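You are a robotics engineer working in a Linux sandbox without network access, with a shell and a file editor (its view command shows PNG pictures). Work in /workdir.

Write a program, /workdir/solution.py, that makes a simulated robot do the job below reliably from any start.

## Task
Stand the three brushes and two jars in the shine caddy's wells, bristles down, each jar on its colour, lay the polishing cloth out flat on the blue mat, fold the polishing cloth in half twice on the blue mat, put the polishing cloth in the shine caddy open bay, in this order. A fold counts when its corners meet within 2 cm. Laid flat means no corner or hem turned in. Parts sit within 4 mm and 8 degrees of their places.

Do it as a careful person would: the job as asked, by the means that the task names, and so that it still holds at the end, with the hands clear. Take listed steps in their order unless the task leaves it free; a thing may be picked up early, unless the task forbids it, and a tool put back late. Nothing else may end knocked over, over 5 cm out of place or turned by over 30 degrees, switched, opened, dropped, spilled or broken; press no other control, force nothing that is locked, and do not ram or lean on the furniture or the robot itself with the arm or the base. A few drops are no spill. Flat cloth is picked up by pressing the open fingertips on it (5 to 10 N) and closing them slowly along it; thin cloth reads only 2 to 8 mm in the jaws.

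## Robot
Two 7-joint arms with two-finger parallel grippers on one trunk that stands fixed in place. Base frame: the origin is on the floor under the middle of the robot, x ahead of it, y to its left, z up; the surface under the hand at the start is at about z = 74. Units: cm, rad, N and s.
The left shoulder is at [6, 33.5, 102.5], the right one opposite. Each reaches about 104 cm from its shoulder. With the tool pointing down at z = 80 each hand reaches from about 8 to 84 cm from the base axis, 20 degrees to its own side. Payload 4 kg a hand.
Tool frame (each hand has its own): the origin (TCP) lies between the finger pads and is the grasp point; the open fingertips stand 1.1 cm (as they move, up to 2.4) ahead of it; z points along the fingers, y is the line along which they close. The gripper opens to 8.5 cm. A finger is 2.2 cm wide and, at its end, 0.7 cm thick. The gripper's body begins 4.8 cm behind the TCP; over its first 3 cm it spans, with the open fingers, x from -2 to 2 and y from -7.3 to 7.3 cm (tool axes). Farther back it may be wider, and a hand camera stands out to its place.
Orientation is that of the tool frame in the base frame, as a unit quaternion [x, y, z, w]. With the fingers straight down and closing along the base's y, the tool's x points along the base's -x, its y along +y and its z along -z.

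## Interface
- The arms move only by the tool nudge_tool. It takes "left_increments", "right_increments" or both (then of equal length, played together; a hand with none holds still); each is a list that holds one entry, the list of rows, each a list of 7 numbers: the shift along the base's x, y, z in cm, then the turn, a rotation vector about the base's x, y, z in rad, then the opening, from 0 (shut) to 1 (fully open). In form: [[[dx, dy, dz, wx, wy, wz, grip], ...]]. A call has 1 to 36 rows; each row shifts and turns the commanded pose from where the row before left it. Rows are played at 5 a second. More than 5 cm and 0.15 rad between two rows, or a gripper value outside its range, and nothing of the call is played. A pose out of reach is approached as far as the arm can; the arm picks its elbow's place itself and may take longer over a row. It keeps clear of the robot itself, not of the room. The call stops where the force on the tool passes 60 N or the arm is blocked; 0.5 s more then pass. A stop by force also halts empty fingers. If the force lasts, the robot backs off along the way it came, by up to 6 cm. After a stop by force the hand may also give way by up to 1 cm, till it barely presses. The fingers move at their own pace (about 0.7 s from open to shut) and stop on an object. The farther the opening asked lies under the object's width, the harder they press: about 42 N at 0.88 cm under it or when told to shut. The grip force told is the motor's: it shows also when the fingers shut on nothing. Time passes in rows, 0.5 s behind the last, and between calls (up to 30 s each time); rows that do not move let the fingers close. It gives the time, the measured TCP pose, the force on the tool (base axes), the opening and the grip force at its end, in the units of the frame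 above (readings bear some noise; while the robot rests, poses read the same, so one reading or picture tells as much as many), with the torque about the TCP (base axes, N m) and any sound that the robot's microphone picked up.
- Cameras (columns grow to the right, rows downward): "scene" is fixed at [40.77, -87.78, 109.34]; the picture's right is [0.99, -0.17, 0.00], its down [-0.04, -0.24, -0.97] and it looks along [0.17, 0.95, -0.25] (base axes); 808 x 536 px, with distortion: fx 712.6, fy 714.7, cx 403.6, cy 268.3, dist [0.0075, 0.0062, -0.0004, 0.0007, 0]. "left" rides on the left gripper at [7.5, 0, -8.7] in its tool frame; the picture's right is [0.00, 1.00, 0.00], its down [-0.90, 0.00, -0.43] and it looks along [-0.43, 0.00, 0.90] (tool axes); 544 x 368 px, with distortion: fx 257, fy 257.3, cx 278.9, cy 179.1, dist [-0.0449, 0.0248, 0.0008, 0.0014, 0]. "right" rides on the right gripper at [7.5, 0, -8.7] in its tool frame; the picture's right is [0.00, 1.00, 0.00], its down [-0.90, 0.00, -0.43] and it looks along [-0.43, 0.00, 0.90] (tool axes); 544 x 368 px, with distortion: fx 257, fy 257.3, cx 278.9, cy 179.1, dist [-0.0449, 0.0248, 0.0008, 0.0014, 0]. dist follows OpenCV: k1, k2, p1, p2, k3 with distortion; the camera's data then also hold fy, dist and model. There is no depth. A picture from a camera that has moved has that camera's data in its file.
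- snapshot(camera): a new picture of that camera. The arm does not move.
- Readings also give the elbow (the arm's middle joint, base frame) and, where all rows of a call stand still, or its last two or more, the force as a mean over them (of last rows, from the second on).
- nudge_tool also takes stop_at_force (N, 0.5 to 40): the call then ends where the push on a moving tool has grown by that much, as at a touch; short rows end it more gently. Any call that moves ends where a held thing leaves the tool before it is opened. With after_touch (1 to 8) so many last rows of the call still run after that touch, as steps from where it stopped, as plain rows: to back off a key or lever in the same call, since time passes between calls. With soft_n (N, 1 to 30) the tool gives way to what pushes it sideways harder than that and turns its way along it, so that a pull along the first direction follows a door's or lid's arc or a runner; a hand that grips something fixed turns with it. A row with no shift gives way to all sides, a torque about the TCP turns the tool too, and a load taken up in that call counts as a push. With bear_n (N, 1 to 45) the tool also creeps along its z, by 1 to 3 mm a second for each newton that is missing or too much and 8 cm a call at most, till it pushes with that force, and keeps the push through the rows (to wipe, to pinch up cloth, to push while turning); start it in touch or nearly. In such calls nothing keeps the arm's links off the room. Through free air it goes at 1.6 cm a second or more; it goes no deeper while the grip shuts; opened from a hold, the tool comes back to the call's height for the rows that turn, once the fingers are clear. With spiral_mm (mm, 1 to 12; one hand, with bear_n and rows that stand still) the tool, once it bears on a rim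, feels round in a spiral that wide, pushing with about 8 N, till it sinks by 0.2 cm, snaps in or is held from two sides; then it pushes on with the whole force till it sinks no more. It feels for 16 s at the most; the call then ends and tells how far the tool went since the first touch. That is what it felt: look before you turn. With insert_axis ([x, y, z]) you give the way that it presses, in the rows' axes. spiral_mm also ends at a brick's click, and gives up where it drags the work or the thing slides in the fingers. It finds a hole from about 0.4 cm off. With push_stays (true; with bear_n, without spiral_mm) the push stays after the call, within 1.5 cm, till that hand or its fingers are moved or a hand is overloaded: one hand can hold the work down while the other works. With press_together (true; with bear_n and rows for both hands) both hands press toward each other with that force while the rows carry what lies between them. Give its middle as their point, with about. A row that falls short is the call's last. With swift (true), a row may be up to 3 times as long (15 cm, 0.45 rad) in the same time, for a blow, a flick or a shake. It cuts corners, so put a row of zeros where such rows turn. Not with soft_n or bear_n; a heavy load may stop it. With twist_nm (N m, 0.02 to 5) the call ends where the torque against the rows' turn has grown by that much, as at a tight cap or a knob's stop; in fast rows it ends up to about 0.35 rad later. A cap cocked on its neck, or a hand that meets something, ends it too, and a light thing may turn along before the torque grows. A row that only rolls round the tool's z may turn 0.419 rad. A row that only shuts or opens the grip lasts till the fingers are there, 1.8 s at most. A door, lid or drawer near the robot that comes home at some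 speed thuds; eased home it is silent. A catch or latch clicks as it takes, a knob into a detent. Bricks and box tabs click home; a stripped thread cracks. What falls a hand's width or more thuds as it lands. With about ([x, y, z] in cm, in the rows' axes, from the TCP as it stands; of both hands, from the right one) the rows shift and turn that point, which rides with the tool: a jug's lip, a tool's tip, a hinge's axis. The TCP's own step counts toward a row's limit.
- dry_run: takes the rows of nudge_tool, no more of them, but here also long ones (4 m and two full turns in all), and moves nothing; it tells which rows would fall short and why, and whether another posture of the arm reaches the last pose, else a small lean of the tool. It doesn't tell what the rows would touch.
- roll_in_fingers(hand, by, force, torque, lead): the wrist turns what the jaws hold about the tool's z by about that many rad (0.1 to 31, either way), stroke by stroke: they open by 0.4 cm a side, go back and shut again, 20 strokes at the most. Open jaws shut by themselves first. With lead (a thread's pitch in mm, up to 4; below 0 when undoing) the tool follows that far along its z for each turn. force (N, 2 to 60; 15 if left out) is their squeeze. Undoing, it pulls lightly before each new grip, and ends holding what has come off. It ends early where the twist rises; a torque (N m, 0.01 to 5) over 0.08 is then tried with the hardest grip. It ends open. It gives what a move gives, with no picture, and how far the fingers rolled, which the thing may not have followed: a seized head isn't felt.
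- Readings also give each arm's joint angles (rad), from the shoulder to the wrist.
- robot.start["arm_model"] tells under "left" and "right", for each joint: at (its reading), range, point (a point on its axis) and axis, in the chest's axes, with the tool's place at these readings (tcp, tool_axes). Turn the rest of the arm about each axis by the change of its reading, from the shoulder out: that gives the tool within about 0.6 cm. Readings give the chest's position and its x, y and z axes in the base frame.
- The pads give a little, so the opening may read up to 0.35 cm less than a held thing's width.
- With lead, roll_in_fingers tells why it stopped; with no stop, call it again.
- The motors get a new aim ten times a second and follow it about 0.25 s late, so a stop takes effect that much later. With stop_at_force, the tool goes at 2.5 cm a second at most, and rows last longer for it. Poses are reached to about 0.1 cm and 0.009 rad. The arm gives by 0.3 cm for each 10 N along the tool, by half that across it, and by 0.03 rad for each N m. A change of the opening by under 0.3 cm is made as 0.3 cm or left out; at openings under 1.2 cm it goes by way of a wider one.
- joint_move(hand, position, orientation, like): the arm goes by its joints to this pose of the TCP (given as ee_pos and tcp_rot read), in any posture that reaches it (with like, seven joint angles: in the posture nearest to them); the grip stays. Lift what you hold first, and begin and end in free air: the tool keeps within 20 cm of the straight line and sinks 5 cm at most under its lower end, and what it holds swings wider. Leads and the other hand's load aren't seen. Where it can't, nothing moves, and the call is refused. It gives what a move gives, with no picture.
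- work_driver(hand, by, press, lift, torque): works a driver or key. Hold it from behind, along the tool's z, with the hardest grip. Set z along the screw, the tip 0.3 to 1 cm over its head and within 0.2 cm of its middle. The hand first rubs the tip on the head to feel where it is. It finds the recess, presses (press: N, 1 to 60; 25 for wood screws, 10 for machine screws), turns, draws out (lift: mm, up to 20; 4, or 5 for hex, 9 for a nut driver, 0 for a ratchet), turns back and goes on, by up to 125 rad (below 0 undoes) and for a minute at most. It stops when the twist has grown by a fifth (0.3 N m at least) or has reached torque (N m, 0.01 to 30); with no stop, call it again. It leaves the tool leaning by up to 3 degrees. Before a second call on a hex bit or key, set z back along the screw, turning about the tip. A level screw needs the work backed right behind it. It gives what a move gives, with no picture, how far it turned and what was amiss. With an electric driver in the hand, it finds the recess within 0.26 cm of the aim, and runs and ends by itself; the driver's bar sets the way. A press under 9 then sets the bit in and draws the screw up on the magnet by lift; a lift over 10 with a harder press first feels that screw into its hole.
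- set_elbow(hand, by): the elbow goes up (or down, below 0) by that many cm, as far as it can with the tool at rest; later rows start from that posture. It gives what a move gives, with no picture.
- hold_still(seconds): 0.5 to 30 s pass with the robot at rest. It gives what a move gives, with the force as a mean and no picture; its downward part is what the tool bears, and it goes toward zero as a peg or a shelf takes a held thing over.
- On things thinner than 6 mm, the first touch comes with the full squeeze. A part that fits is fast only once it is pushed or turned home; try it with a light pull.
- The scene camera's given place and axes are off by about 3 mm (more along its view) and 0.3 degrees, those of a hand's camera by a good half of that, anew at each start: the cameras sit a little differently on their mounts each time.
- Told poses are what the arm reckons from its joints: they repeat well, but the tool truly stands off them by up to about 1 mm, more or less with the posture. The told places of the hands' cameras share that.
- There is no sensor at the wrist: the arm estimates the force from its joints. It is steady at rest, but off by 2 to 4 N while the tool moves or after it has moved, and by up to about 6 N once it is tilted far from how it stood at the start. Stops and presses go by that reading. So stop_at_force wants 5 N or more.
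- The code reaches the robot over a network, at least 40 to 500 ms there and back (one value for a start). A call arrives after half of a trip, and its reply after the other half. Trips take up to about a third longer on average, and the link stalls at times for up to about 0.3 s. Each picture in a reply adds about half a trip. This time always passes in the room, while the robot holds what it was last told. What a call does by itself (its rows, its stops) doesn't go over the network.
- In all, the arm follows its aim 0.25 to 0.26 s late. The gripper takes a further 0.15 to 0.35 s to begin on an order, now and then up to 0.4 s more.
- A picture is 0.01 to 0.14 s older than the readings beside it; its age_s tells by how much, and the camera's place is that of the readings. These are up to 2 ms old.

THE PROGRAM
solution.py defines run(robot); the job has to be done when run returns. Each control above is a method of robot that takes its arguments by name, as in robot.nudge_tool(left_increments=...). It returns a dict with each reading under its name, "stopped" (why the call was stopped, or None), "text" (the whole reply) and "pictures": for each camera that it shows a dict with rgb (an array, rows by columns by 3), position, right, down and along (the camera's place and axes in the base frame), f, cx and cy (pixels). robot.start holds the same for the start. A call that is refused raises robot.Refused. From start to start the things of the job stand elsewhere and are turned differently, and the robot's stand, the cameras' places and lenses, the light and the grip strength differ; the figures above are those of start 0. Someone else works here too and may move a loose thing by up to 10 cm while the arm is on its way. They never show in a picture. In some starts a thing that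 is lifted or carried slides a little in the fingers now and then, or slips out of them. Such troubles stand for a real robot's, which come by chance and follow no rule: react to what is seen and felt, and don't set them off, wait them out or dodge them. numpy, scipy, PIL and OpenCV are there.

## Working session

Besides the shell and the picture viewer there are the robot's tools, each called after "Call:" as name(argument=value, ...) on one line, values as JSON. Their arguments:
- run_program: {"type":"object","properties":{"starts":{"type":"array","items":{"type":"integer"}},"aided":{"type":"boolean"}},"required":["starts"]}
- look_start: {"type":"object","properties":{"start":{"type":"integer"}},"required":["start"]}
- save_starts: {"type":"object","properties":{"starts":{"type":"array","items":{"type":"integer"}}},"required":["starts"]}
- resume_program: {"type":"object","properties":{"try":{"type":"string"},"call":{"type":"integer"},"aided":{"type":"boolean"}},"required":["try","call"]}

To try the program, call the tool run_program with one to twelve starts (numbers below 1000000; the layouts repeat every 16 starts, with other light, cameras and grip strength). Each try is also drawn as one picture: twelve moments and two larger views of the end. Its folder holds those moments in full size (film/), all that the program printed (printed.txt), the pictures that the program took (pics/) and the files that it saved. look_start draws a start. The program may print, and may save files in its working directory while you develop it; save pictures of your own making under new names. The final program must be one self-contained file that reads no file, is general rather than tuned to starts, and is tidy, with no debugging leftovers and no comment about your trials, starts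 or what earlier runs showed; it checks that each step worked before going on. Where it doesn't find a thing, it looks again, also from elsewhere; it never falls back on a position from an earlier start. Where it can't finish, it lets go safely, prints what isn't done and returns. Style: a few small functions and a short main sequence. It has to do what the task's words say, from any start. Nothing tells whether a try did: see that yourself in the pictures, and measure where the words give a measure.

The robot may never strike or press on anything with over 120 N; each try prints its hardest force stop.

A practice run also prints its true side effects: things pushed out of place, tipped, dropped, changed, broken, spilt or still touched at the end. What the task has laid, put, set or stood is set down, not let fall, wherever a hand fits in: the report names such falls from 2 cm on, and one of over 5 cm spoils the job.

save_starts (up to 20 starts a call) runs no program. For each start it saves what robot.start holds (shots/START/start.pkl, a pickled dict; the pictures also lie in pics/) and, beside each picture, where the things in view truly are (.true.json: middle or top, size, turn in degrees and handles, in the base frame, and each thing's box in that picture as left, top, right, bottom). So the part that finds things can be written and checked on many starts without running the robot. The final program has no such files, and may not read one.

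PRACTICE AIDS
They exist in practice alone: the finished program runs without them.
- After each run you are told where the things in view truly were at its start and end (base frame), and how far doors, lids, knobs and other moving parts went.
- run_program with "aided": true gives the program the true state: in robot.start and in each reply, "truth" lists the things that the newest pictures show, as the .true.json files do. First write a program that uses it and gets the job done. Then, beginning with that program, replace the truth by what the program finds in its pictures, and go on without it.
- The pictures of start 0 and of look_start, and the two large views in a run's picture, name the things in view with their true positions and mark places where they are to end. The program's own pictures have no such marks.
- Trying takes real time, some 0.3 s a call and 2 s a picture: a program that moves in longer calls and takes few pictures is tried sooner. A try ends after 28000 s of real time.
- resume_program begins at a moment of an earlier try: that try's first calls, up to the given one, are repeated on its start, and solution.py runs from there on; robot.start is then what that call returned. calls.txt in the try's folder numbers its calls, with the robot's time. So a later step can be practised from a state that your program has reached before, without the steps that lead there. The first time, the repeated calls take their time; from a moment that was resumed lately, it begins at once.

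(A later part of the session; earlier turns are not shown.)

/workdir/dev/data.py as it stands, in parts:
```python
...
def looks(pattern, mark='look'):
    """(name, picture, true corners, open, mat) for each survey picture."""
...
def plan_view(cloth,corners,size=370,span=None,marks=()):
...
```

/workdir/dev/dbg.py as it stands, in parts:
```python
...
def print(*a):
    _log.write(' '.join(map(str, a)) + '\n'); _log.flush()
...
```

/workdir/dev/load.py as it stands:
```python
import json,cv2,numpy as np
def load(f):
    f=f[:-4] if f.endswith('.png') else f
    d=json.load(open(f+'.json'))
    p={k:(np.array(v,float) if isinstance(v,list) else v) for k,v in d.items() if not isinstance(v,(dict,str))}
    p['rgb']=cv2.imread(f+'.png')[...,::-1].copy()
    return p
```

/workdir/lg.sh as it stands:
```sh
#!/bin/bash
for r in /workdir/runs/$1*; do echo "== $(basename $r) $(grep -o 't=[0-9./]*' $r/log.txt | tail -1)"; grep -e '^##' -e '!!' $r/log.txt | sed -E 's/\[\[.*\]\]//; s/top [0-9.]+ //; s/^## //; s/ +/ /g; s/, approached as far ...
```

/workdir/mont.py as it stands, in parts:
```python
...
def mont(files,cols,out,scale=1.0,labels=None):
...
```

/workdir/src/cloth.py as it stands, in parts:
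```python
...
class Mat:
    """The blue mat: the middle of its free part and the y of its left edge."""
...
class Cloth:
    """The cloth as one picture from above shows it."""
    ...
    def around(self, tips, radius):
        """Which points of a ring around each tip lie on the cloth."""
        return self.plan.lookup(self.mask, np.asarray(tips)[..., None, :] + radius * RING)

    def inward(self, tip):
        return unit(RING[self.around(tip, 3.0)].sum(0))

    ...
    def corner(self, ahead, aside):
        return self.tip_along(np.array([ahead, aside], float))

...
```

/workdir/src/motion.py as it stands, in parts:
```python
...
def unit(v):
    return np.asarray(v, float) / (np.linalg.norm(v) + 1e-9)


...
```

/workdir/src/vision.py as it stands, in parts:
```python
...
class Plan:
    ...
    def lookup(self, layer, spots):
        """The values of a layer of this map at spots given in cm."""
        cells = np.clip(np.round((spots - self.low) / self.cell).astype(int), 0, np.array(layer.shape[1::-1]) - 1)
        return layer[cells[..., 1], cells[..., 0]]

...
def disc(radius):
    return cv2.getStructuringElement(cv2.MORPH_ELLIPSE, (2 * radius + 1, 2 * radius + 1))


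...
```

```bash
cd /workdir; cat > sl.sh <<'EOF'
#!/bin/bash
# short log of a batch
for r in /workdir/runs/$1*; do echo "== $(basename $r) $(grep -o 't=[0-9./]*' $r/log.txt | tail -1)"; grep -e '^##' -e '!!' $r/log.txt | grep -v "as far as the arm can: row 1'" | grep -E -- "${2:-.}" | sed -E "s/\[\[.*\]\]//; s/top [0-9.]+ //; s/^## //; s/edges.*//; s/\{\}//; s/'//g; s/ +/ /g; s/, approached as far as the arm can: row [0-9]+ \(row [0-9]+//; s/(!!.{60}).*/\1/; s/: \(/:/g; s/\)//g; s/open /o/; s/False //" | uniq | tr '\n' ';' | cut -c1-${3:-900}; echo; done
EOF
cat > dev/lk.py <<'EOF'
exec(open('/workdir/dev/data.py').read())
exec(''.join(open('src/'+n+'.py').read() for n in 'motion vision shapes parts cloth'.split()))
cols=int(sys.argv[2]) if len(sys.argv)>2 else 6; S=int(sys.argv[3]) if len(sys.argv)>3 else 240; skip=int(sys.argv[4]) if len(sys.argv)>4 else 0
ims=[];names=[]
for R in sorted(glob.glob('runs/'+sys.argv[1]+'*')):
    steps=[l.split()[2] for l in open(R+'/log.txt') if l.startswith('## STEP')]+['']*9
    L=list(zip(looks(R[5:]) if R[-1]!='1' else [x for x in looks(R[5:]) if x[0].split()[0].endswith('s'+R.split('start')[-1])],steps))[skip:skip+cols]
    for (n,p,c,o,mat),st in L:
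        ims.append(plan_view(Cloth(p,Mat(*mat)),c,S)); names.append(n[3:]+f' {o} {st}')
    while len(ims)%cols: ims.append(np.zeros((S,S,3),np.uint8)); names.append('')
mont(ims,cols,'v/a.png',1.0,names)
EOF
./sl.sh 048 'STEP|edge [0-9]|took|trouble|FAIL|!!|untw' 800; python3 dev/lk.py 048 5 260 1
```

```text
== 048_start0 t=256.9/537
STEP tips 10.1 0.0 d0.8 t-8;edge 13.1 {l:0, 2.8, r:1, 2.2} o0.14 ;STEP left tips 17.7 13.4 d0.3 t10;edge 19.6 {l:0, 1.3, r:3, 2.8} o0.11 ;STEP towards 23.4 21.0 d0.8 t-8;trouble the cloth slipped out of the fingers;STEP tips 23.3 21.3 d0.3 t-8;edge 16.9 {l:1, 3.7, r:2, 1.2} o0.1 ;STEP left tips 18.4 29.4 d0.8 t-8; !! [right hand out of reach: the arm would meet the other arm;;trouble the hands cannot get there;

== 048_start2 t=307.5/596
STEP tips 12.6 14.4 d0.8 t10;edge 20.1 {l:0, 2.6, r:2, 13.7} o0.18 ;STEP left tips 27.5 17.1 d0.8 t-8; !! [right hand out of reach: joint 4 at its end (1 is at the s;trouble the hands cannot get there;STEP tips 29.5 18.7 d0.8 t10; !! [stopped in row 1 (left hand: the held thing left the tool;edge 26.3 {l:3, 2.7, r:2, 2.0} o0.11 ;STEP towards 24.7 31.5 d0.3 t-8;took near 20.2 w 0.2 0.17 {l:1, 2.3, r:2, 1.5} o0.89 ;STEP away 25.0 30.8 True d0.8 t10;took near 20.7 w 0.23 0.2 {l:1, 2.2, r:2, 1.8} o0.92 ;

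== 048_start3 t=276.0/531
STEP tips 10.1 14.4 d0.3 t10;edge 28.3 {l:0, 2.3, r:1, 2.0} o0.11 ;STEP side 21.1 30.5 d0.3 t-8; !! [right hand out of reach: the arm would meet the other arm;;trouble the hands cannot get there;STEP tips 21.1 30.9 d0.3 t10;edge 18.4 {l:2, 1.7, r:1, 0.7} o0.11 ;STEP side 16.1 30.0 d0.8 t-8; !! [right hand out of reach: the arm would meet the other arm;;trouble the hands cannot get there;STEP tips 16.0 30.7 d0.3 t10;edge 14.8 {l:3, 0.4, r:0, 4.1} o0.1 ;

== 048_start5 t=275.1/551
STEP tips 11.4 0.0 d0.3 t10;edge 24.6 {l:0, 2.3, r:1, 2.1} o0.12 ;STEP towards 25.0 31.8 d0.8 t10;took near 21.1 w 0.2 0.28 {l:2, 2.1, r:1, 1.6} o0.76 ;STEP away 25.1 30.7 d0.8 t10;took near 21.0 w 0.24 0.2 {l:2, 2.4, r:1, 2.0} o0.94 ;STEP towards 25.2 31.6 d0.3 t10;took near 20.3 w 0.2 0.16 {l:3, 2.0, r:0, 1.7} o0.94 ;STEP side 24.3 30.8 d0.3 t10; !! [right hand out of reach: the arm would meet the other arm;;trouble the hands cannot get there;

== 048_start6 t=292.8/669
STEP tips 8.1 14.2 d0.3 t10; !! [stopped in row 16 (left hand: the held thing left the too;trouble the cloth slipped out of the fingers;STEP left tips 12.7 15.3 d0.8 t-8; !! [right hand out of reach: joint 4 at its end (1 is at the s;trouble the hands cannot get there;STEP tips 13.0 0.0 d0.3 t10; !! [right hand out of reach: joint 4 at its end (1 is at the s;edge 28.0 {l:3, 10.4, r:2, 3.6} o0.18 ;STEP left tips 20.5 20.7 d0.3 t10; !! [right hand out of reach: the arm would meet the other arm;;trouble the hands cannot get there;STEP tips 20.2 19.8 d0.8 t10;edge 19.2 {l:1, 2.4, r:2, 2.9} o0.12 ;

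== 048_start8 t=237.6/513
STEP tips 9.7 16.2 d0.8 t10;edge 27.4 {l:0, 2.8, r:1, 3.6} o0.09 ; !! [stopped in row 28 (right hand: the held thing left the to;trouble the cloth slipped out of the fingers;STEP side 21.5 31.7 d0.3 t10; !! [right hand out of reach: the arm would meet the other arm;;trouble the hands cannot get there;STEP tips 22.0 32.3 d0.3 t10;edge 19.5 {l:2, 2.0, r:1, 1.0} o0.12 ;STEP towards 25.2 28.9 d0.8 t10;took near 20.4 w 0.24 0.2 {l:3, 2.0, r:0, 2.1} o0.8 ;STEP away 24.6 31.6 True d0.8 t10;took near 20.4 w 0.24 0.24 {l:3, 2.1, r:0, 1.9} o0.94 ;

== 048_start9 t=287.2/598
STEP tips 10.0 9.8 d0.3 t10;edge 13.3 {l:0, 2.1, r:1, 14.8} o0.13 ;STEP left tips 19.8 13.1 d0.3 t10;edge 17.6 {l:0, 1.9, r:3, 1.3} o0.1 ;STEP tips 14.2 0.0 d0.8 t-8;edge 10.8 {l:1, 11.2, r:2, 2.6} o0.11 ;STEP side 19.9 31.0 d0.8 t-8; !! [right hand out of reach: the arm would meet the other arm;;trouble the hands cannot get there;STEP tips 20.3 32.2 d0.3 t10;edge 18.3 {l:0, 1.8, r:3, 2.6} o0.1 ;
```

View /workdir/v/a.png

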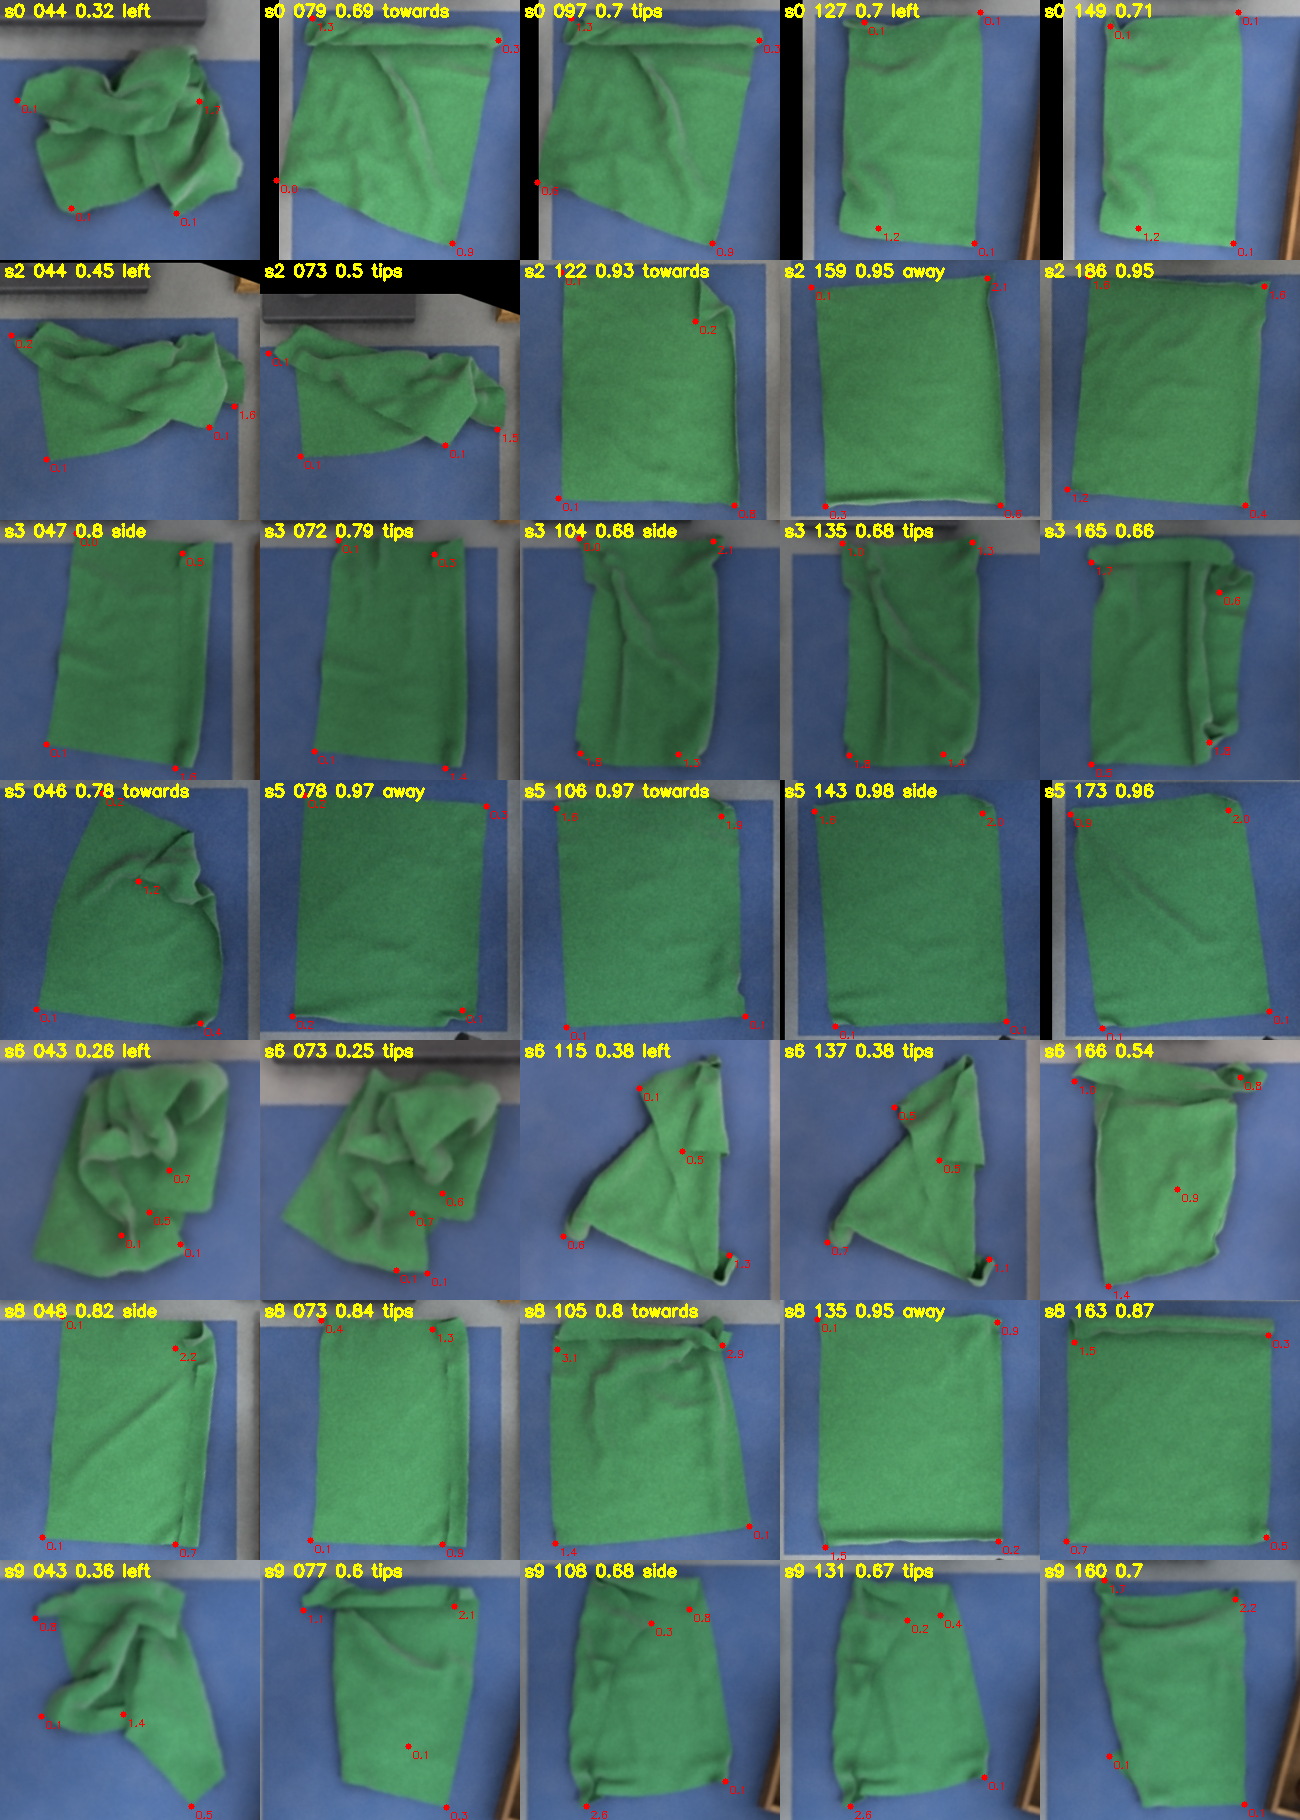

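```bash
cd /workdir; for s in 3 5 8; do grep -B4 -m1 'meet the other' runs/048_start$s/log.txt | grep '^\[' | sed -E 's/ f=\[[^]]*\]//g' | tail -3| cut -c1-200; done; grep -h 'meet the other' runs/048_start3/log.txt | head -1; for s in 2 6; do grep -B1 -m1 'joint 4' runs/048_start$s/log.txt | sed -E 's/ f=\[[^]]*\]//g' | cut -c1-260; done; grep -h -B3 'left the tool' runs/048_start{6,8}/log.txt | grep '^\[' | cut -c1-330; grep -B6 'slipped' runs/048_start0/log.txt | cut -c1-200; grep -h 'flat?' runs/048_start{2,5,8}/log.txt | awk '$NF>740'
```

```text
[44] t=86.7/182 l p=[87.64, 18.13, 76.68] a=[-7, 38, 0] gap=0.2 e=[43, 22, 119] q=[0.3, 1.2, 0.3, 1.0, -0.5, 0.3, 0.3]
[45] t=87.7/185 l p=[87.61, 18.14, 77.05] a=[-7, 38, 0] gap=0.2 e=[43, 22, 119] q=[0.3, 1.2, 0.3, 1.0, -0.5, 0.3, 0.3]
[46] t=90.0/190 r p=[55.4, 10.04, 91.01] a=[4, 27, 0] gap=3.04 e=[12, 0, 127] q=[1.4, 0.9, 1.1, 1.4, -0.7, 0.8, -0.3]
[134] t=254.8/510 l p=[82.24, 18.18, 76.74] a=[5, 38, 0] gap=0.2 e=[40, 20, 123] q=[0.4, 1.1, 0.2, 1.3, 0.4, 0.2, -0.8]
[135] t=255.9/513 l p=[82.22, 18.15, 77.14] a=[5, 38, 0] gap=0.2 e=[40, 20, 123] q=[0.4, 1.1, 0.2, 1.3, 0.4, 0.2, -0.8]
[136] t=259.6/523 r p=[52.15, 11.59, 87.22] a=[7, 25, 0] gap=2.96 e=[22, -9, 133] q=[1.0, 0.7, 0.2, 1.5, 0.3, 0.7, -1.0]
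[46] t=77.0/183 l p=[87.45, 9.05, 76.98] a=[-5, 38, 0] gap=0.48 e=[42, 16, 117] q=[0.5, 1.2, 0.3, 0.9, -0.2, 0.4, -0.2]
[47] t=77.7/185 l p=[87.45, 9.25, 77.3] a=[-4, 38, 0] gap=0.48 e=[42, 16, 117] q=[0.5, 1.2, 0.3, 0.9, -0.2, 0.4, -0.2]
[48] t=80.7/192 r p=[55.03, 3.95, 89.2] a=[2, 26, 0] gap=3.0 e=[22, -13, 136] q=[0.9, 0.7, 0.2, 1.6, 0.3, 0.6, -1.0]
   !! ['right hand out of reach, approached as far as the arm can: row 8 (row 8: the arm would meet the other arm; short by 1.7 ']
[47] t=97.1/224 r p=[73.44, 11.22, 80.72] a=[-20, 26, 0] gap=3.0 e=[37, -5, 106] q=[0.7, 1.5, 1.0, 0.0, -0.6, 1.4, -1.1]
   !! ['right hand out of reach, approached as far as the arm can: row 3 (row 3: joint 4 at its end (1 is at the shoulder); shor']
[46] t=95.9/219 r p=[76.76, 12.84, 80.41] a=[80, 34, 0] gap=3.01 e=[45, -17, 105] q=[0.4, 1.5, -0.8, 0.0, 0.3, 1.3, 1.1]
   !! ['right hand out of reach, approached as far as the arm can: row 2 (row 2: joint 4 at its end (1 is at the shoulder); shor']
[23] t=47.0/104 r p=[71.59, -3.92, 77.2] a=[35, 18, 0] f=[1.2, -0.1, 0.1] gap=0.36 e=[42, -26, 123] q=[0.2, 1.1, -0.4, 1.1, 0.5, 0.7, -0.1]
[24] t=50.3/116 l p=[64.99, 10.11, 111.04] a=[-50, 35, 0] f=[0.1, -0.8, -0.6] gap=0.13 e=[24, 35, 140] q=[-0.1, 0.5, -0.4, 1.3, -0.2, 0.9, 0.7] r p=[65.2, -3.96, 111.03] a=[50, 35, 0] f=[1.7, 2.5, 0.3] gap=0.36 e=[29, -37, 138] q=[-0.1, 0.6, -0.8, 1.2, 0.3, 0.9, 0.3]
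[25] t=53.9/129 STOP l p=[65.01, 16.05, 111.04] a=[-50, 35, 0] f=[1.0, -0.3, -1.5] gap=0.0 e=[23, 38, 141] q=[-0.2, 0.4, -0.5, 1.3, -0.2, 1.0, 0.8] r p=[65.21, -9.8, 111.03] a=[50, 35, 0] f=[-0.6, 4.1, 0.8] gap=0.36 e=[27, -40, 138] q=[-0.3, 0.6, -0.9, 1.3, 0.2, 0.9, 0.4]
[30] snap scene
[31] t=54.3/151 STOP l p=[82.46, -7.44, 77.25] a=[0, 38, -10] f=[0.3, 1.1, 0.1] gap=0.28 e=[37, 7, 115] q=[0.7, 1.3, 0.4, 0.8, -0.2, 0.5, -0.6] r p=[54.59, -7.45, 77.48] a=[0, 24, 0] f=[0.4, -1.1, 1.0] gap=0.0 e=[27, -13, 133] q=[0.8, 0.8, 0.3, 1.9, 0.4, 0.2, -1.0]
[67] t=141.4/327 l p=[67.27, 21.6, 80.13] a=[-109, 25, 0] f=[-1.1, 1.0, 2.0] gap=3.04 e=[43, 45, 117] q=[-0.3, 1.2, -0.8, 0.9, 0.4, 1.3, 1.7]
[68] t=145.1/331 STOP l p=[67.35, 21.64, 76.87] a=[-109, 25, 0] f=[-1.7, 0.2, 2.0] gap=3.04 e=[44, 45, 115] q=[-0.3, 1.3, -0.8, 0.9, 0.4, 1.2, 1.7]
   touch 0.28
[69] t=147.1/335 l p=[67.3, 21.63, 76.78] a=[-109, 25, 0] f=[-1.3, -0.1, 3.3] gap=0.09 e=[44, 45, 115] q=[-0.3, 1.3, -0.8, 0.9, 0.4, 1.2, 1.7]
[70] t=148.1/337 l p=[67.2, 21.65, 77.27] a=[-109, 25, 0] f=[-0.8, 0.1, 0.1] gap=0.09 e=[44, 45, 116] q=[-0.3, 1.3, -0.8, 0.9, 0.4, 1.2, 1.7]
[71] t=150.6/342 r p=[59.25, -1.77, 85.81] a=[71, 25, 0] f=[-2.6, -1.2, 3.2] gap=3.01 e=[30, -15, 132] q=[0.7, 0.8, 0.5, 1.5, -1.0, 0.9, 1.6]
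## trouble the cloth slipped out of the fingers
## flat? [71.1  1.1] 25.1 32.9 90 [0.1 4.4 0.7 1.1] 774
## flat? [69.7  3.3] 25.7 33.0 3 [1.2 0.3 0.2 1.1] 793
## flat? [73.   3.4] 25.7 32.6 85 [0.4 0.2 1.3 0.5] 796
## flat? [69.5  1.6] 25.7 31.8 87 [1.8 0.4 0.4 0.7] 792
## flat? [73.9  2.5] 25.7 32.7 2 [0.4 0.7 2.5 0.7] 809
## flat? [70.2  4.7] 25.9 32.7 3 [1.7 0.5 1.9 0.6] 806
## flat? [70.8  5.8] 25.1 33.0 8 [1.6 0.4 2.3 0.6] 787
## flat? [69.9  3.1] 26.0 32.2 1 [1.  0.7 0.7 0.8] 803
```

```bash
cd /workdir; cat > dev/feat.py <<'EOF'
exec(open('/workdir/dev/data.py').read())
exec(''.join(open('src/'+n+'.py').read() for n in 'motion vision shapes parts cloth'.split()))
import pickle
rows=[]
for n,p,c,o,mat in sum((looks(r) for r in sys.argv[1:]),[]):
    cl=Cloth(p,Mat(*mat))
    shade=np.log(cv2.GaussianBlur(cl.plan.rgb[...,1].astype(np.float32)+10,(0,0),1.5))
    inner=cv2.erode(cl.mask.astype(np.uint8),disc(5))
    lines=np.hypot(*np.gradient(shade,cl.plan.cell))*inner
    mean=cv2.GaussianBlur(lines,(0,0),12)/(cv2.GaussianBlur(inner.astype(np.float32),(0,0),12)+1e-3)
    K={k:cl.corner(*v) for k,v in dict(NL=(-1,1),NR=(-1,-1),FL=(1,1),FR=(1,-1)).items()}
    F={}
    for k,t in K.items():
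        d=np.linalg.norm(c[:,:2]-t,axis=1)
        F[k]=dict(d=d.min(),i=d.argmin(),shape=sum(abs(cl.around(t,r).mean()-0.26) for r in (1.5,3,4.5)),lines=cl.plan.lookup(mean,t+1.5*cl.inward(t)),base=np.median(lines[inner>0]))
    for e,(a,b) in dict(near=('NL','NR'),left=('FL','NL'),right=('FR','NR')).items():
        sp=np.linspace(K[a],K[b],14); way=unit(K[a]-K[b]); ac=np.array([-way[1],way[0]]); ac*=np.sign(ac@(cl.outline.mean(0)-sp[7]))
        bow=np.linalg.norm(sp[:,None]-cl.outline,axis=2).min(1)
        rows.append(dict(n=n,o=o,e=e,L=np.linalg.norm(K[a]-K[b]),bow=bow.max(),strip=cl.plan.lookup(mean,sp[1:-1]+1.5*ac).mean(),a=F[a],b=F[b],kind={0:'same',2:'diag'}.get((F[a]['i']-F[b]['i'])%4) or ('long' if F[a]['i']//2==F[b]['i']//2 else 'short')))
pickle.dump(rows,open('/tmp/rows.pkl','wb'))
EOF
python3 dev/feat.py 046 047 048; python3 - <<'EOF'
import pickle,numpy as np
R=pickle.load(open('/tmp/rows.pkl','rb')); print(len(R))
from scipy.stats import rankdata
def auc(x,y): r=rankdata(x); n1=y.sum(); return 1-(r[y].sum()-n1*(n1+1)/2)/(n1*(~y).sum())
for name,sel in (('heap',lambda r:r['o']<0.55),('rect',lambda r:r['o']>=0.55)):
    C=[r[k] for r in R if sel(r) for k in 'ab']; y=np.array([c['d']<1.3 for c in C])
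    print(name,len(C),y.mean().round(2),{k:auc(np.array([c[k] for c in C]),y).round(2) for k in ('shape','lines')},[auc(np.array([c['shape']+w*c['lines'] for c in C]),y).round(2) for w in (0.5,1,2,4)], np.percentile([c['lines'] for c in C],[10,50,90]).round(2),np.percentile([c['shape'] for c in C],[10,50,90]).round(2))
    E=[r for r in R if sel(r)]; y=np.array([max(r['a']['d'],r['b']['d'])<1.5 and r['kind'] in('long','short') for r in E])
    f=dict(bow=lambda r:r['bow'],strip=lambda r:r['strip'],len=lambda r:min(abs(r['L']-25.3),abs(r['L']-32.5)),shape=lambda r:r['a']['shape']+r['b']['shape'],lines=lambda r:r['a']['lines']+r['b']['lines'])
    print('  edges',len(E),y.mean().round(2),{k:auc(np.array([g(r) for r in E]),y).round(2) for k,g in f.items()})
    for e in ('near','left','right'): print('   ',e,np.mean([t for t,r in zip(y,E) if r['e']==e]).round(2),end='')
    print()
E=[r for r in R if r['o']>=0.45]
sc=lambda r: 0.5*min(abs(r['L']-25.3) if r['e']=='near' else 9,abs(r['L']-32.5) if r['e']!='near' else 9)+0.5*r['bow']+3*(r['a']['shape']+r['b']['shape'])+8*r['strip']
E.sort(key=sc)
print(' '.join(f"{sc(r):.1f}{r['e'][0]}:{max(r['a']['d'],r['b']['d']):.1f}" for r in E[:110]))
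EOF
```

```text
297
heap 276 0.47 {'shape': np.float64(0.73), 'lines': np.float64(0.55)} [np.float64(0.75), np.float64(0.73), np.float64(0.69), np.float64(0.64)] [0.07 0.16 0.39] [0.06 0.18 0.4 ]
  edges 138 0.2 {'bow': np.float64(0.77), 'strip': np.float64(0.56), 'len': np.float64(0.34), 'shape': np.float64(0.84), 'lines': np.float64(0.49)}
    near 0.41    left 0.17    right 0.02
rect 318 0.63 {'shape': np.float64(0.71), 'lines': np.float64(0.7)} [np.float64(0.75), np.float64(0.75), np.float64(0.75), np.float64(0.73)] [0.06 0.11 0.27] [0.03 0.09 0.29]
  edges 159 0.47 {'bow': np.float64(0.63), 'strip': np.float64(0.7), 'len': np.float64(0.66), 'shape': np.float64(0.66), 'lines': np.float64(0.66)}
    near 0.43    left 0.62    right 0.36
0.9n:0.6 1.0r:0.4 1.0l:0.6 1.1r:0.4 1.1n:0.2 1.1n:0.5 1.1r:0.7 1.2l:0.4 1.2n:0.4 1.3n:0.8 1.4r:0.9 1.4l:0.9 1.5l:0.2 1.6l:0.4 1.6l:0.5 1.6l:0.6 1.6r:4.7 1.7r:4.8 1.7n:1.3 1.7r:0.5 1.7l:0.1 1.7l:0.4 1.8n:0.8 1.8l:0.3 1.8r:0.8 1.8l:0.8 1.8l:0.8 1.8l:0.8 1.9r:5.2 1.9l:0.3 1.9r:5.0 2.0r:1.1 2.0n:0.7 2.0n:0.6 2.0r:4.6 2.0l:0.3 2.1n:0.5 2.1l:1.3 2.1r:1.0 2.1l:0.4 2.2l:0.8 2.2r:0.3 2.2l:0.4 2.2l:0.7 2.2n:1.6 2.3r:1.4 2.3l:0.5 2.4l:0.8 2.4r:1.4 2.4n:0.5 2.4n:0.5 2.4l:0.9 2.5n:1.9 2.5r:5.0 2.5n:1.5 2.6r:3.9 2.6n:2.1 2.6n:3.2 2.7l:1.1 2.7l:9.6 2.7n:1.7 2.7r:3.1 2.7l:3.7 2.8l:1.0 2.8r:1.6 2.8l:5.3 2.8n:0.4 2.8r:0.4 2.8l:0.9 2.8n:3.0 2.9r:3.0 2.9r:2.4 2.9l:2.9 2.9r:1.7 3.0r:1.7 3.0l:0.7 3.0r:3.6 3.0n:2.1 3.1l:0.6 3.1n:2.2 3.1l:1.0 3.1n:1.4 3.2l:2.3 3.2r:1.4 3.2l:2.9 3.2l:2.0 3.2n:0.5 3.2n:1.0 3.2r:5.4 3.3l:5.1 3.3r:0.5 3.4n:2.4 3.4l:2.2 3.4l:8.5 3.4n:2.4 3.5r:1.9 3.5n:1.6 3.5n:1.3 3.5l:2.1 3.5l:1.8 3.5r:1.0 3.5l:0.5 3.5n:1.1 3.5r:1.8 3.6l:10.1 3.6r:1.9 3.6r:1.2 3.6r:0.6 3.7r:1.9 3.8r:3.1
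```

```bash
cd /workdir; cat dev/e21.py dev/e22.py; sed -n 1,45p dev/e19.py; grep -n -A12 'def carry' dev/cloth_v2.py; cat dev/lib.py | grep -A16 'def look_box'
```

```text
def hem_view(arms, mat, spot):
    turn = aim(0, 47)
    arms.move({'left': (tcp_over(spot, turn, 6) + [-4, 0, 4], turn, 7)})
    pic = arms.look('left')
    near = Cloth(pic, mat)
    o = near.rims[np.abs(near.rims[:, 1] - spot[1]) < 2]
    o = o[np.abs(o[:, 0] - spot[0]) < 3]
    x = np.median(o[:, 0])
    plan = Plan(pic, MAT + 0.2, (x - 0.5, spot[1] - 1.5), (x + 3, spot[1] + 1.5))
    print('## hem', x, plan.rgb[..., 1].mean(0).round().astype(int).tolist())
    return x
def slide(arms, spot, by, ease):
    turn = aim(0, 47)
    place = tcp_over(spot, turn, 3.2)
    arms.move({'left': (place + 1.3 * UP, turn, 3.2)})
    arms.move({'left': (place - 0.8 * UP,)}, step=0.3, stop_at_force=5)
    p = arms.place['left'] + ease * UP
    print('## touch', arms.tcp('left')[2] - place[2], arms.force('left'))
    arms.move({'left': (p,)}, {'left': (p + [by, 0, 0],)}, step=0.4, rest=1)
    print('## slid', arms.tcp('left') - place, arms.force('left'))
    arms.move({'left': (arms.place['left'] + 2 * UP,)})
def run(robot):
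    arms = resume(robot)
    mat = Mat([70.8, 13], 31)
    arms.move({'right': park('right', mat)})
    arms.raise_elbows()
    x = hem_view(arms, mat, np.array([55.3, 12]))
    mark(arms, 'before')
    for by, ease in ((0.7, 0.0), (0.7, 0.05), (-0.4, 0.1)):
        slide(arms, np.array([x + 2.0, 12]), by, ease)
        x = hem_view(arms, mat, np.array([55.3, 12]))
        mark(arms, 'after')
def hem_view(arms, mat, spot):
    turn = aim(0, 47)
    arms.move({'left': (tcp_over(spot, turn, 6) + [-4, 0, 4], turn, 7)})
    pic = arms.look('left')
    near = Cloth(pic, mat)
    o = near.rims[np.abs(near.rims[:, 1] - spot[1]) < 2]
    o = o[np.abs(o[:, 0] - spot[0]) < 3]
    x = np.median(o[:, 0])
    plan = Plan(pic, MAT + 0.2, (x - 0.5, spot[1] - 1.5), (x + 3, spot[1] + 1.5))
    print('## hem', x, plan.rgb[..., 1].mean(0).round().astype(int).tolist())
    return x
def slide(arms, spot, by, ease):
    turn = aim(0, 47)
    place = tcp_over(spot, turn, 3.2)
    arms.move({'left': (place + 1.3 * UP, turn, 3.2)})
    arms.move({'left': (place - 0.8 * UP,)}, step=0.3, stop_at_force=5)
    p = arms.place['left'] + ease * UP
    print('## touch', arms.tcp('left')[2] - place[2], arms.force('left'))
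    arms.move({'left': (p,)}, {'left': (p + [by, 0, 0],)}, step=0.4, rest=1)
    print('## slid', arms.tcp('left') - place, arms.force('left'))
    arms.move({'left': (arms.place['left'] + 2 * UP,)})

T = lambda tilt: {'right': aim(0, 25, tilt), 'left': aim(0, 47, tilt)}
def apart2(arms):
    arms.move({hand: (None, None, 2) for hand in HANDS}, rest=1)
    arms.move({hand: (arms.place[hand] + [0, -1, 3],) for hand in HANDS}, {'left': (arms.place['left'] + [-4, 6, 8],), 'right': (arms.place['right'] + [0, -14, 12],)})
def take_line(arms, near, far, gap):
    print('## near', pinch(arms, 'left', near, T(0)['left'], gap, 0.2), arms.width('left'))
    mark(arms, 'took near')
    arms.move({'right': (tcp_over(far, T(0)['right'], gap) + [0, -12, 10], T(0)['right'], gap)}, {'right': (tcp_over(far, T(0)['right'], gap) + [0, 0, 5],)})
    print('## far', pinch(arms, 'right', far, T(0)['right'], gap, 0.25), arms.width('right'))
    mark(arms, 'took')
    held = {h: fingertips(arms, h) for h in HANDS}
    return lambda y, z, tilt: tips_at({h: at([held[h][0], y], z + held[h][2] - 0.6) for h in HANDS}, T(tilt))
def fold2(arms, mat):
    cloth = look_box(arms, mat)
    mids = {e: (cloth.corner(e, 1) + cloth.corner(e, -1)) / 2 for e in (1, -1)}
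    x = hem_view(arms, mat, mids[-1])
    slide(arms, np.array([x + 1.6, mids[-1][1]]), 2.0, 0.0)
    x = hem_view(arms, mat, mids[-1])
    mark(arms, 'slid')
    A = take_line(arms, np.array([x + 0.3, mids[-1][1]]), mids[1] - [1.6, 0], 3.2)
    carry(arms, A(12, 14, 15), step=2)
    carry(arms, A(17, 14, 18), ease=True, rest=5, step=1.5)
    mark(arms, 'hang'); meet(arms)
    carry(arms, A(16, 11.5, 20), A(9.5, 5.5, 22), A(4.5, 2.3, 22), A(2.5, 1.3, 22), step=1.5)
    mark(arms, 'laid'); meet(arms)
    apart2(arms)
def transfer(arms, mat):
    arms.raise_elbows()
    cloth = look_box(arms, mat)
    o = cloth.outline
    side = lambda x: o[np.abs(o[:, 0] - x) < 1][:, 1].min()
    tip, end = cloth.corner(-1, -1), cloth.corner(1, -1)
    y = side(tip[0] + 2) + 2.0
    x = hem_view(arms, mat, np.array([tip[0], y + 0.5]))
    A = take_line(arms, np.array([x + 0.3, y]), np.array([end[0] - 1.6, side(end[0] - 2.5) + 2.0]), 2.8)
    carry(arms, A(y + 5, 7, 0), A(y + 8, 15.5, 0), step=2)
    carry(arms, A(y + 12, 15.5, 0), ease=True, rest=4, step=1.5)
    mark(arms, 'hang'); meet(arms)
    carry(arms, A(y + 11, 12, 0), A(y + 5, 6, 0), A(y + 1, 2.5, 0), A(y - 0.5, 1.6, 0), step=1.5)
    mark(arms, 'dragged'); meet(arms)
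    carry(arms, A(y + 0.7, 1.0, 0), step=1.5)
    mark(arms, 'laid'); meet(arms)
    apart2(arms)
    look_box(arms, mat)
def run(robot):
    arms = resume(robot)
    mat = Mat([70.8, 13], 31)
    arms.raise_elbows()
    fold2(arms, mat)
    transfer(arms, mat)
def fold1(arms, mat):
    arms.raise_elbows()
    cloth = look_at_cloth(arms, mat)
    gap = 3.2
    spots = {}
    for h in HANDS:
        a, b = cloth.corner(1, SIDE[h]), cloth.corner(-1, SIDE[h])
        spots[h] = (a + b) / 2 - [1.0, 1.5 * SIDE[h]]
    T = lambda tilt: {h: aim(-90 * SIDE[h], 25, tilt * SIDE[h]) for h in HANDS}
    arms.move({h: (tcp_over(spots[h], T(0)[h], gap) + 8 * UP, T(0)[h], gap) for h in HANDS})
    arms.raise_elbows()
    for h in HANDS:
        print('## pinch', spots[h], pinch(arms, h, spots[h], T(0)[h], gap, 0.25), arms.width(h))
    mark(arms, 'took')
    span = np.linalg.norm(fingertips(arms, 'left') - fingertips(arms, 'right'))
    A = lambda x, z, tilt: tips_at({h: at([x, 12 + SIDE[h] * span / 2], MAT + z) for h in HANDS}, T(tilt))
    carry(arms, A(66, 18, 0), step=2)
    carry(arms, A(52.5, 18, -10), ease=True, rest=5, step=1.5)
    mark(arms, 'hang'); meet(arms)
    carry(arms, A(53.5, 15.3, -10), A(61.5, 8, -15), A(68, 3.2, -5), A(70.3, 1.8, -2), step=1.5)
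    mark(arms, 'laid'); meet(arms)
    arms.move({hand: (None, None, 2.5) for hand in HANDS}, rest=1)
    arms.move({hand: (arms.place[hand] + [0, 0, 4],) for hand in HANDS}, {hand: (arms.place[hand] + [-4, 8 * SIDE[hand], 16], aim(-60 * SIDE[hand], 25)) for hand in HANDS})
    return look_box(arms, mat)
def fold2(arms, mat, cloth):
    gap = 3.2
    mids = {e: (cloth.corner(e, 1) + cloth.corner(e, -1)) / 2 for e in (1, -1)}
    T = lambda tilt: {'right': aim(0, 25, tilt), 'left': aim(0, 47, tilt)}
    arms.move({'left': (tcp_over(mids[-1], T(0)['left'], gap) + [-3, 0, 7], T(0)['left'], gap)})
    arms.raise_elbows(['left'])
    near = Cloth(arms.look('left'), mat)
    o = near.rims[np.abs(np.abs(near.rims[:, 1] - mids[-1][1]) - 1.5) < 0.5]
    o = o[np.abs(o[:, 0] - mids[-1][0]) < 2]
    print('## mids', mids, 'hem', np.percentile(o[:, 0], [0, 50, 100]))
    spot = np.array([np.median(o[:, 0]) + 0.3, mids[-1][1]])
    print('## near', pinch(arms, 'left', spot, T(0)['left'], gap, 0.25), arms.width('left'))
    mark(arms, 'took near')
    spot = mids[1] - [1.6, 0]
    arms.move({'right': (tcp_over(spot, T(0)['right'], gap) + [0, -12, 10], T(0)['right'], gap)}, {'right': (tcp_over(spot, T(0)['right'], gap) + [0, 0, 5],)})
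    print('## far', pinch(arms, 'right', spot, T(0)['right'], gap, 0.25), arms.width('right'))
    mark(arms, 'took')
    held = {h: fingertips(arms, h) for h in HANDS}
    A = lambda y, z, tilt: tips_at({h: at([held[h][0], y], z + held[h][2] - 0.6) for h in HANDS}, T(tilt))
    carry(arms, A(12, 14, 15), step=2)
    carry(arms, A(15, 14, 18), ease=True, rest=5, step=1.5)
138:def carry(arms, *legs, **options):
139-    """A move after which the shut hands must still hold the cloth."""
140-    arms.move(*legs, **options)
141-    if any(arms.gap[hand] == 0 and not holds_cloth(arms, hand) for hand in HANDS):
142-        raise Failed("the cloth slipped out of the fingers")
143-
144-
145-def let_go(arms, hands, gap=4.5):
146-    arms.move({hand: (None, None, gap) for hand in hands}, rest=1)
147-    arms.move({hand: (arms.place[hand] + 12 * UP,) for hand in hands})
148-
149-
150-def abreast(centre, span, lean, yaw=25):
def look_box(arms, mat):
    c = look_at_cloth(arms, mat)
    print('## box', cv2.minAreaRect(c.outline.astype(np.float32)))
    mark(arms, 'end'); meet(arms)
    return c
def tips_at(points, turns):
    return {h: (points[h] - 2.4 * turns[h].apply(UP), turns[h]) for h in HANDS}
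def edge_pinch(arms, hand, edge, inward, turn, gap, k, press=0.2):
    place = tcp_over(edge + (gap / 2 - 0.4) * inward, turn, gap)
    arms.move({hand: (place + 4 * UP, turn, gap)}, {hand: (place + 1.0 * UP,)})
    arms.move({hand: (place - 0.8 * UP,)}, step=0.3, stop_at_force=5)
    print("##   touch", round(arms.tcp(hand)[2] - place[2], 2))
    p = arms.place[hand] - press * UP
    legs = [{hand: (p,)}] + [{hand: (p + at(inward, 0) * k * (gap - g) / 2, None, g)} for g in np.arange(gap - 0.5, 1.3, -0.5)]
    arms.move(*legs, {hand: (p + at(inward, 0) * k * gap / 2, None, 0)}, rest=1)
    print('##  closed', arms.width(hand), arms.force(hand), arms.reading['time_s'])
    arms.move({hand: (arms.place[hand] + 0.6 * UP,)})
```

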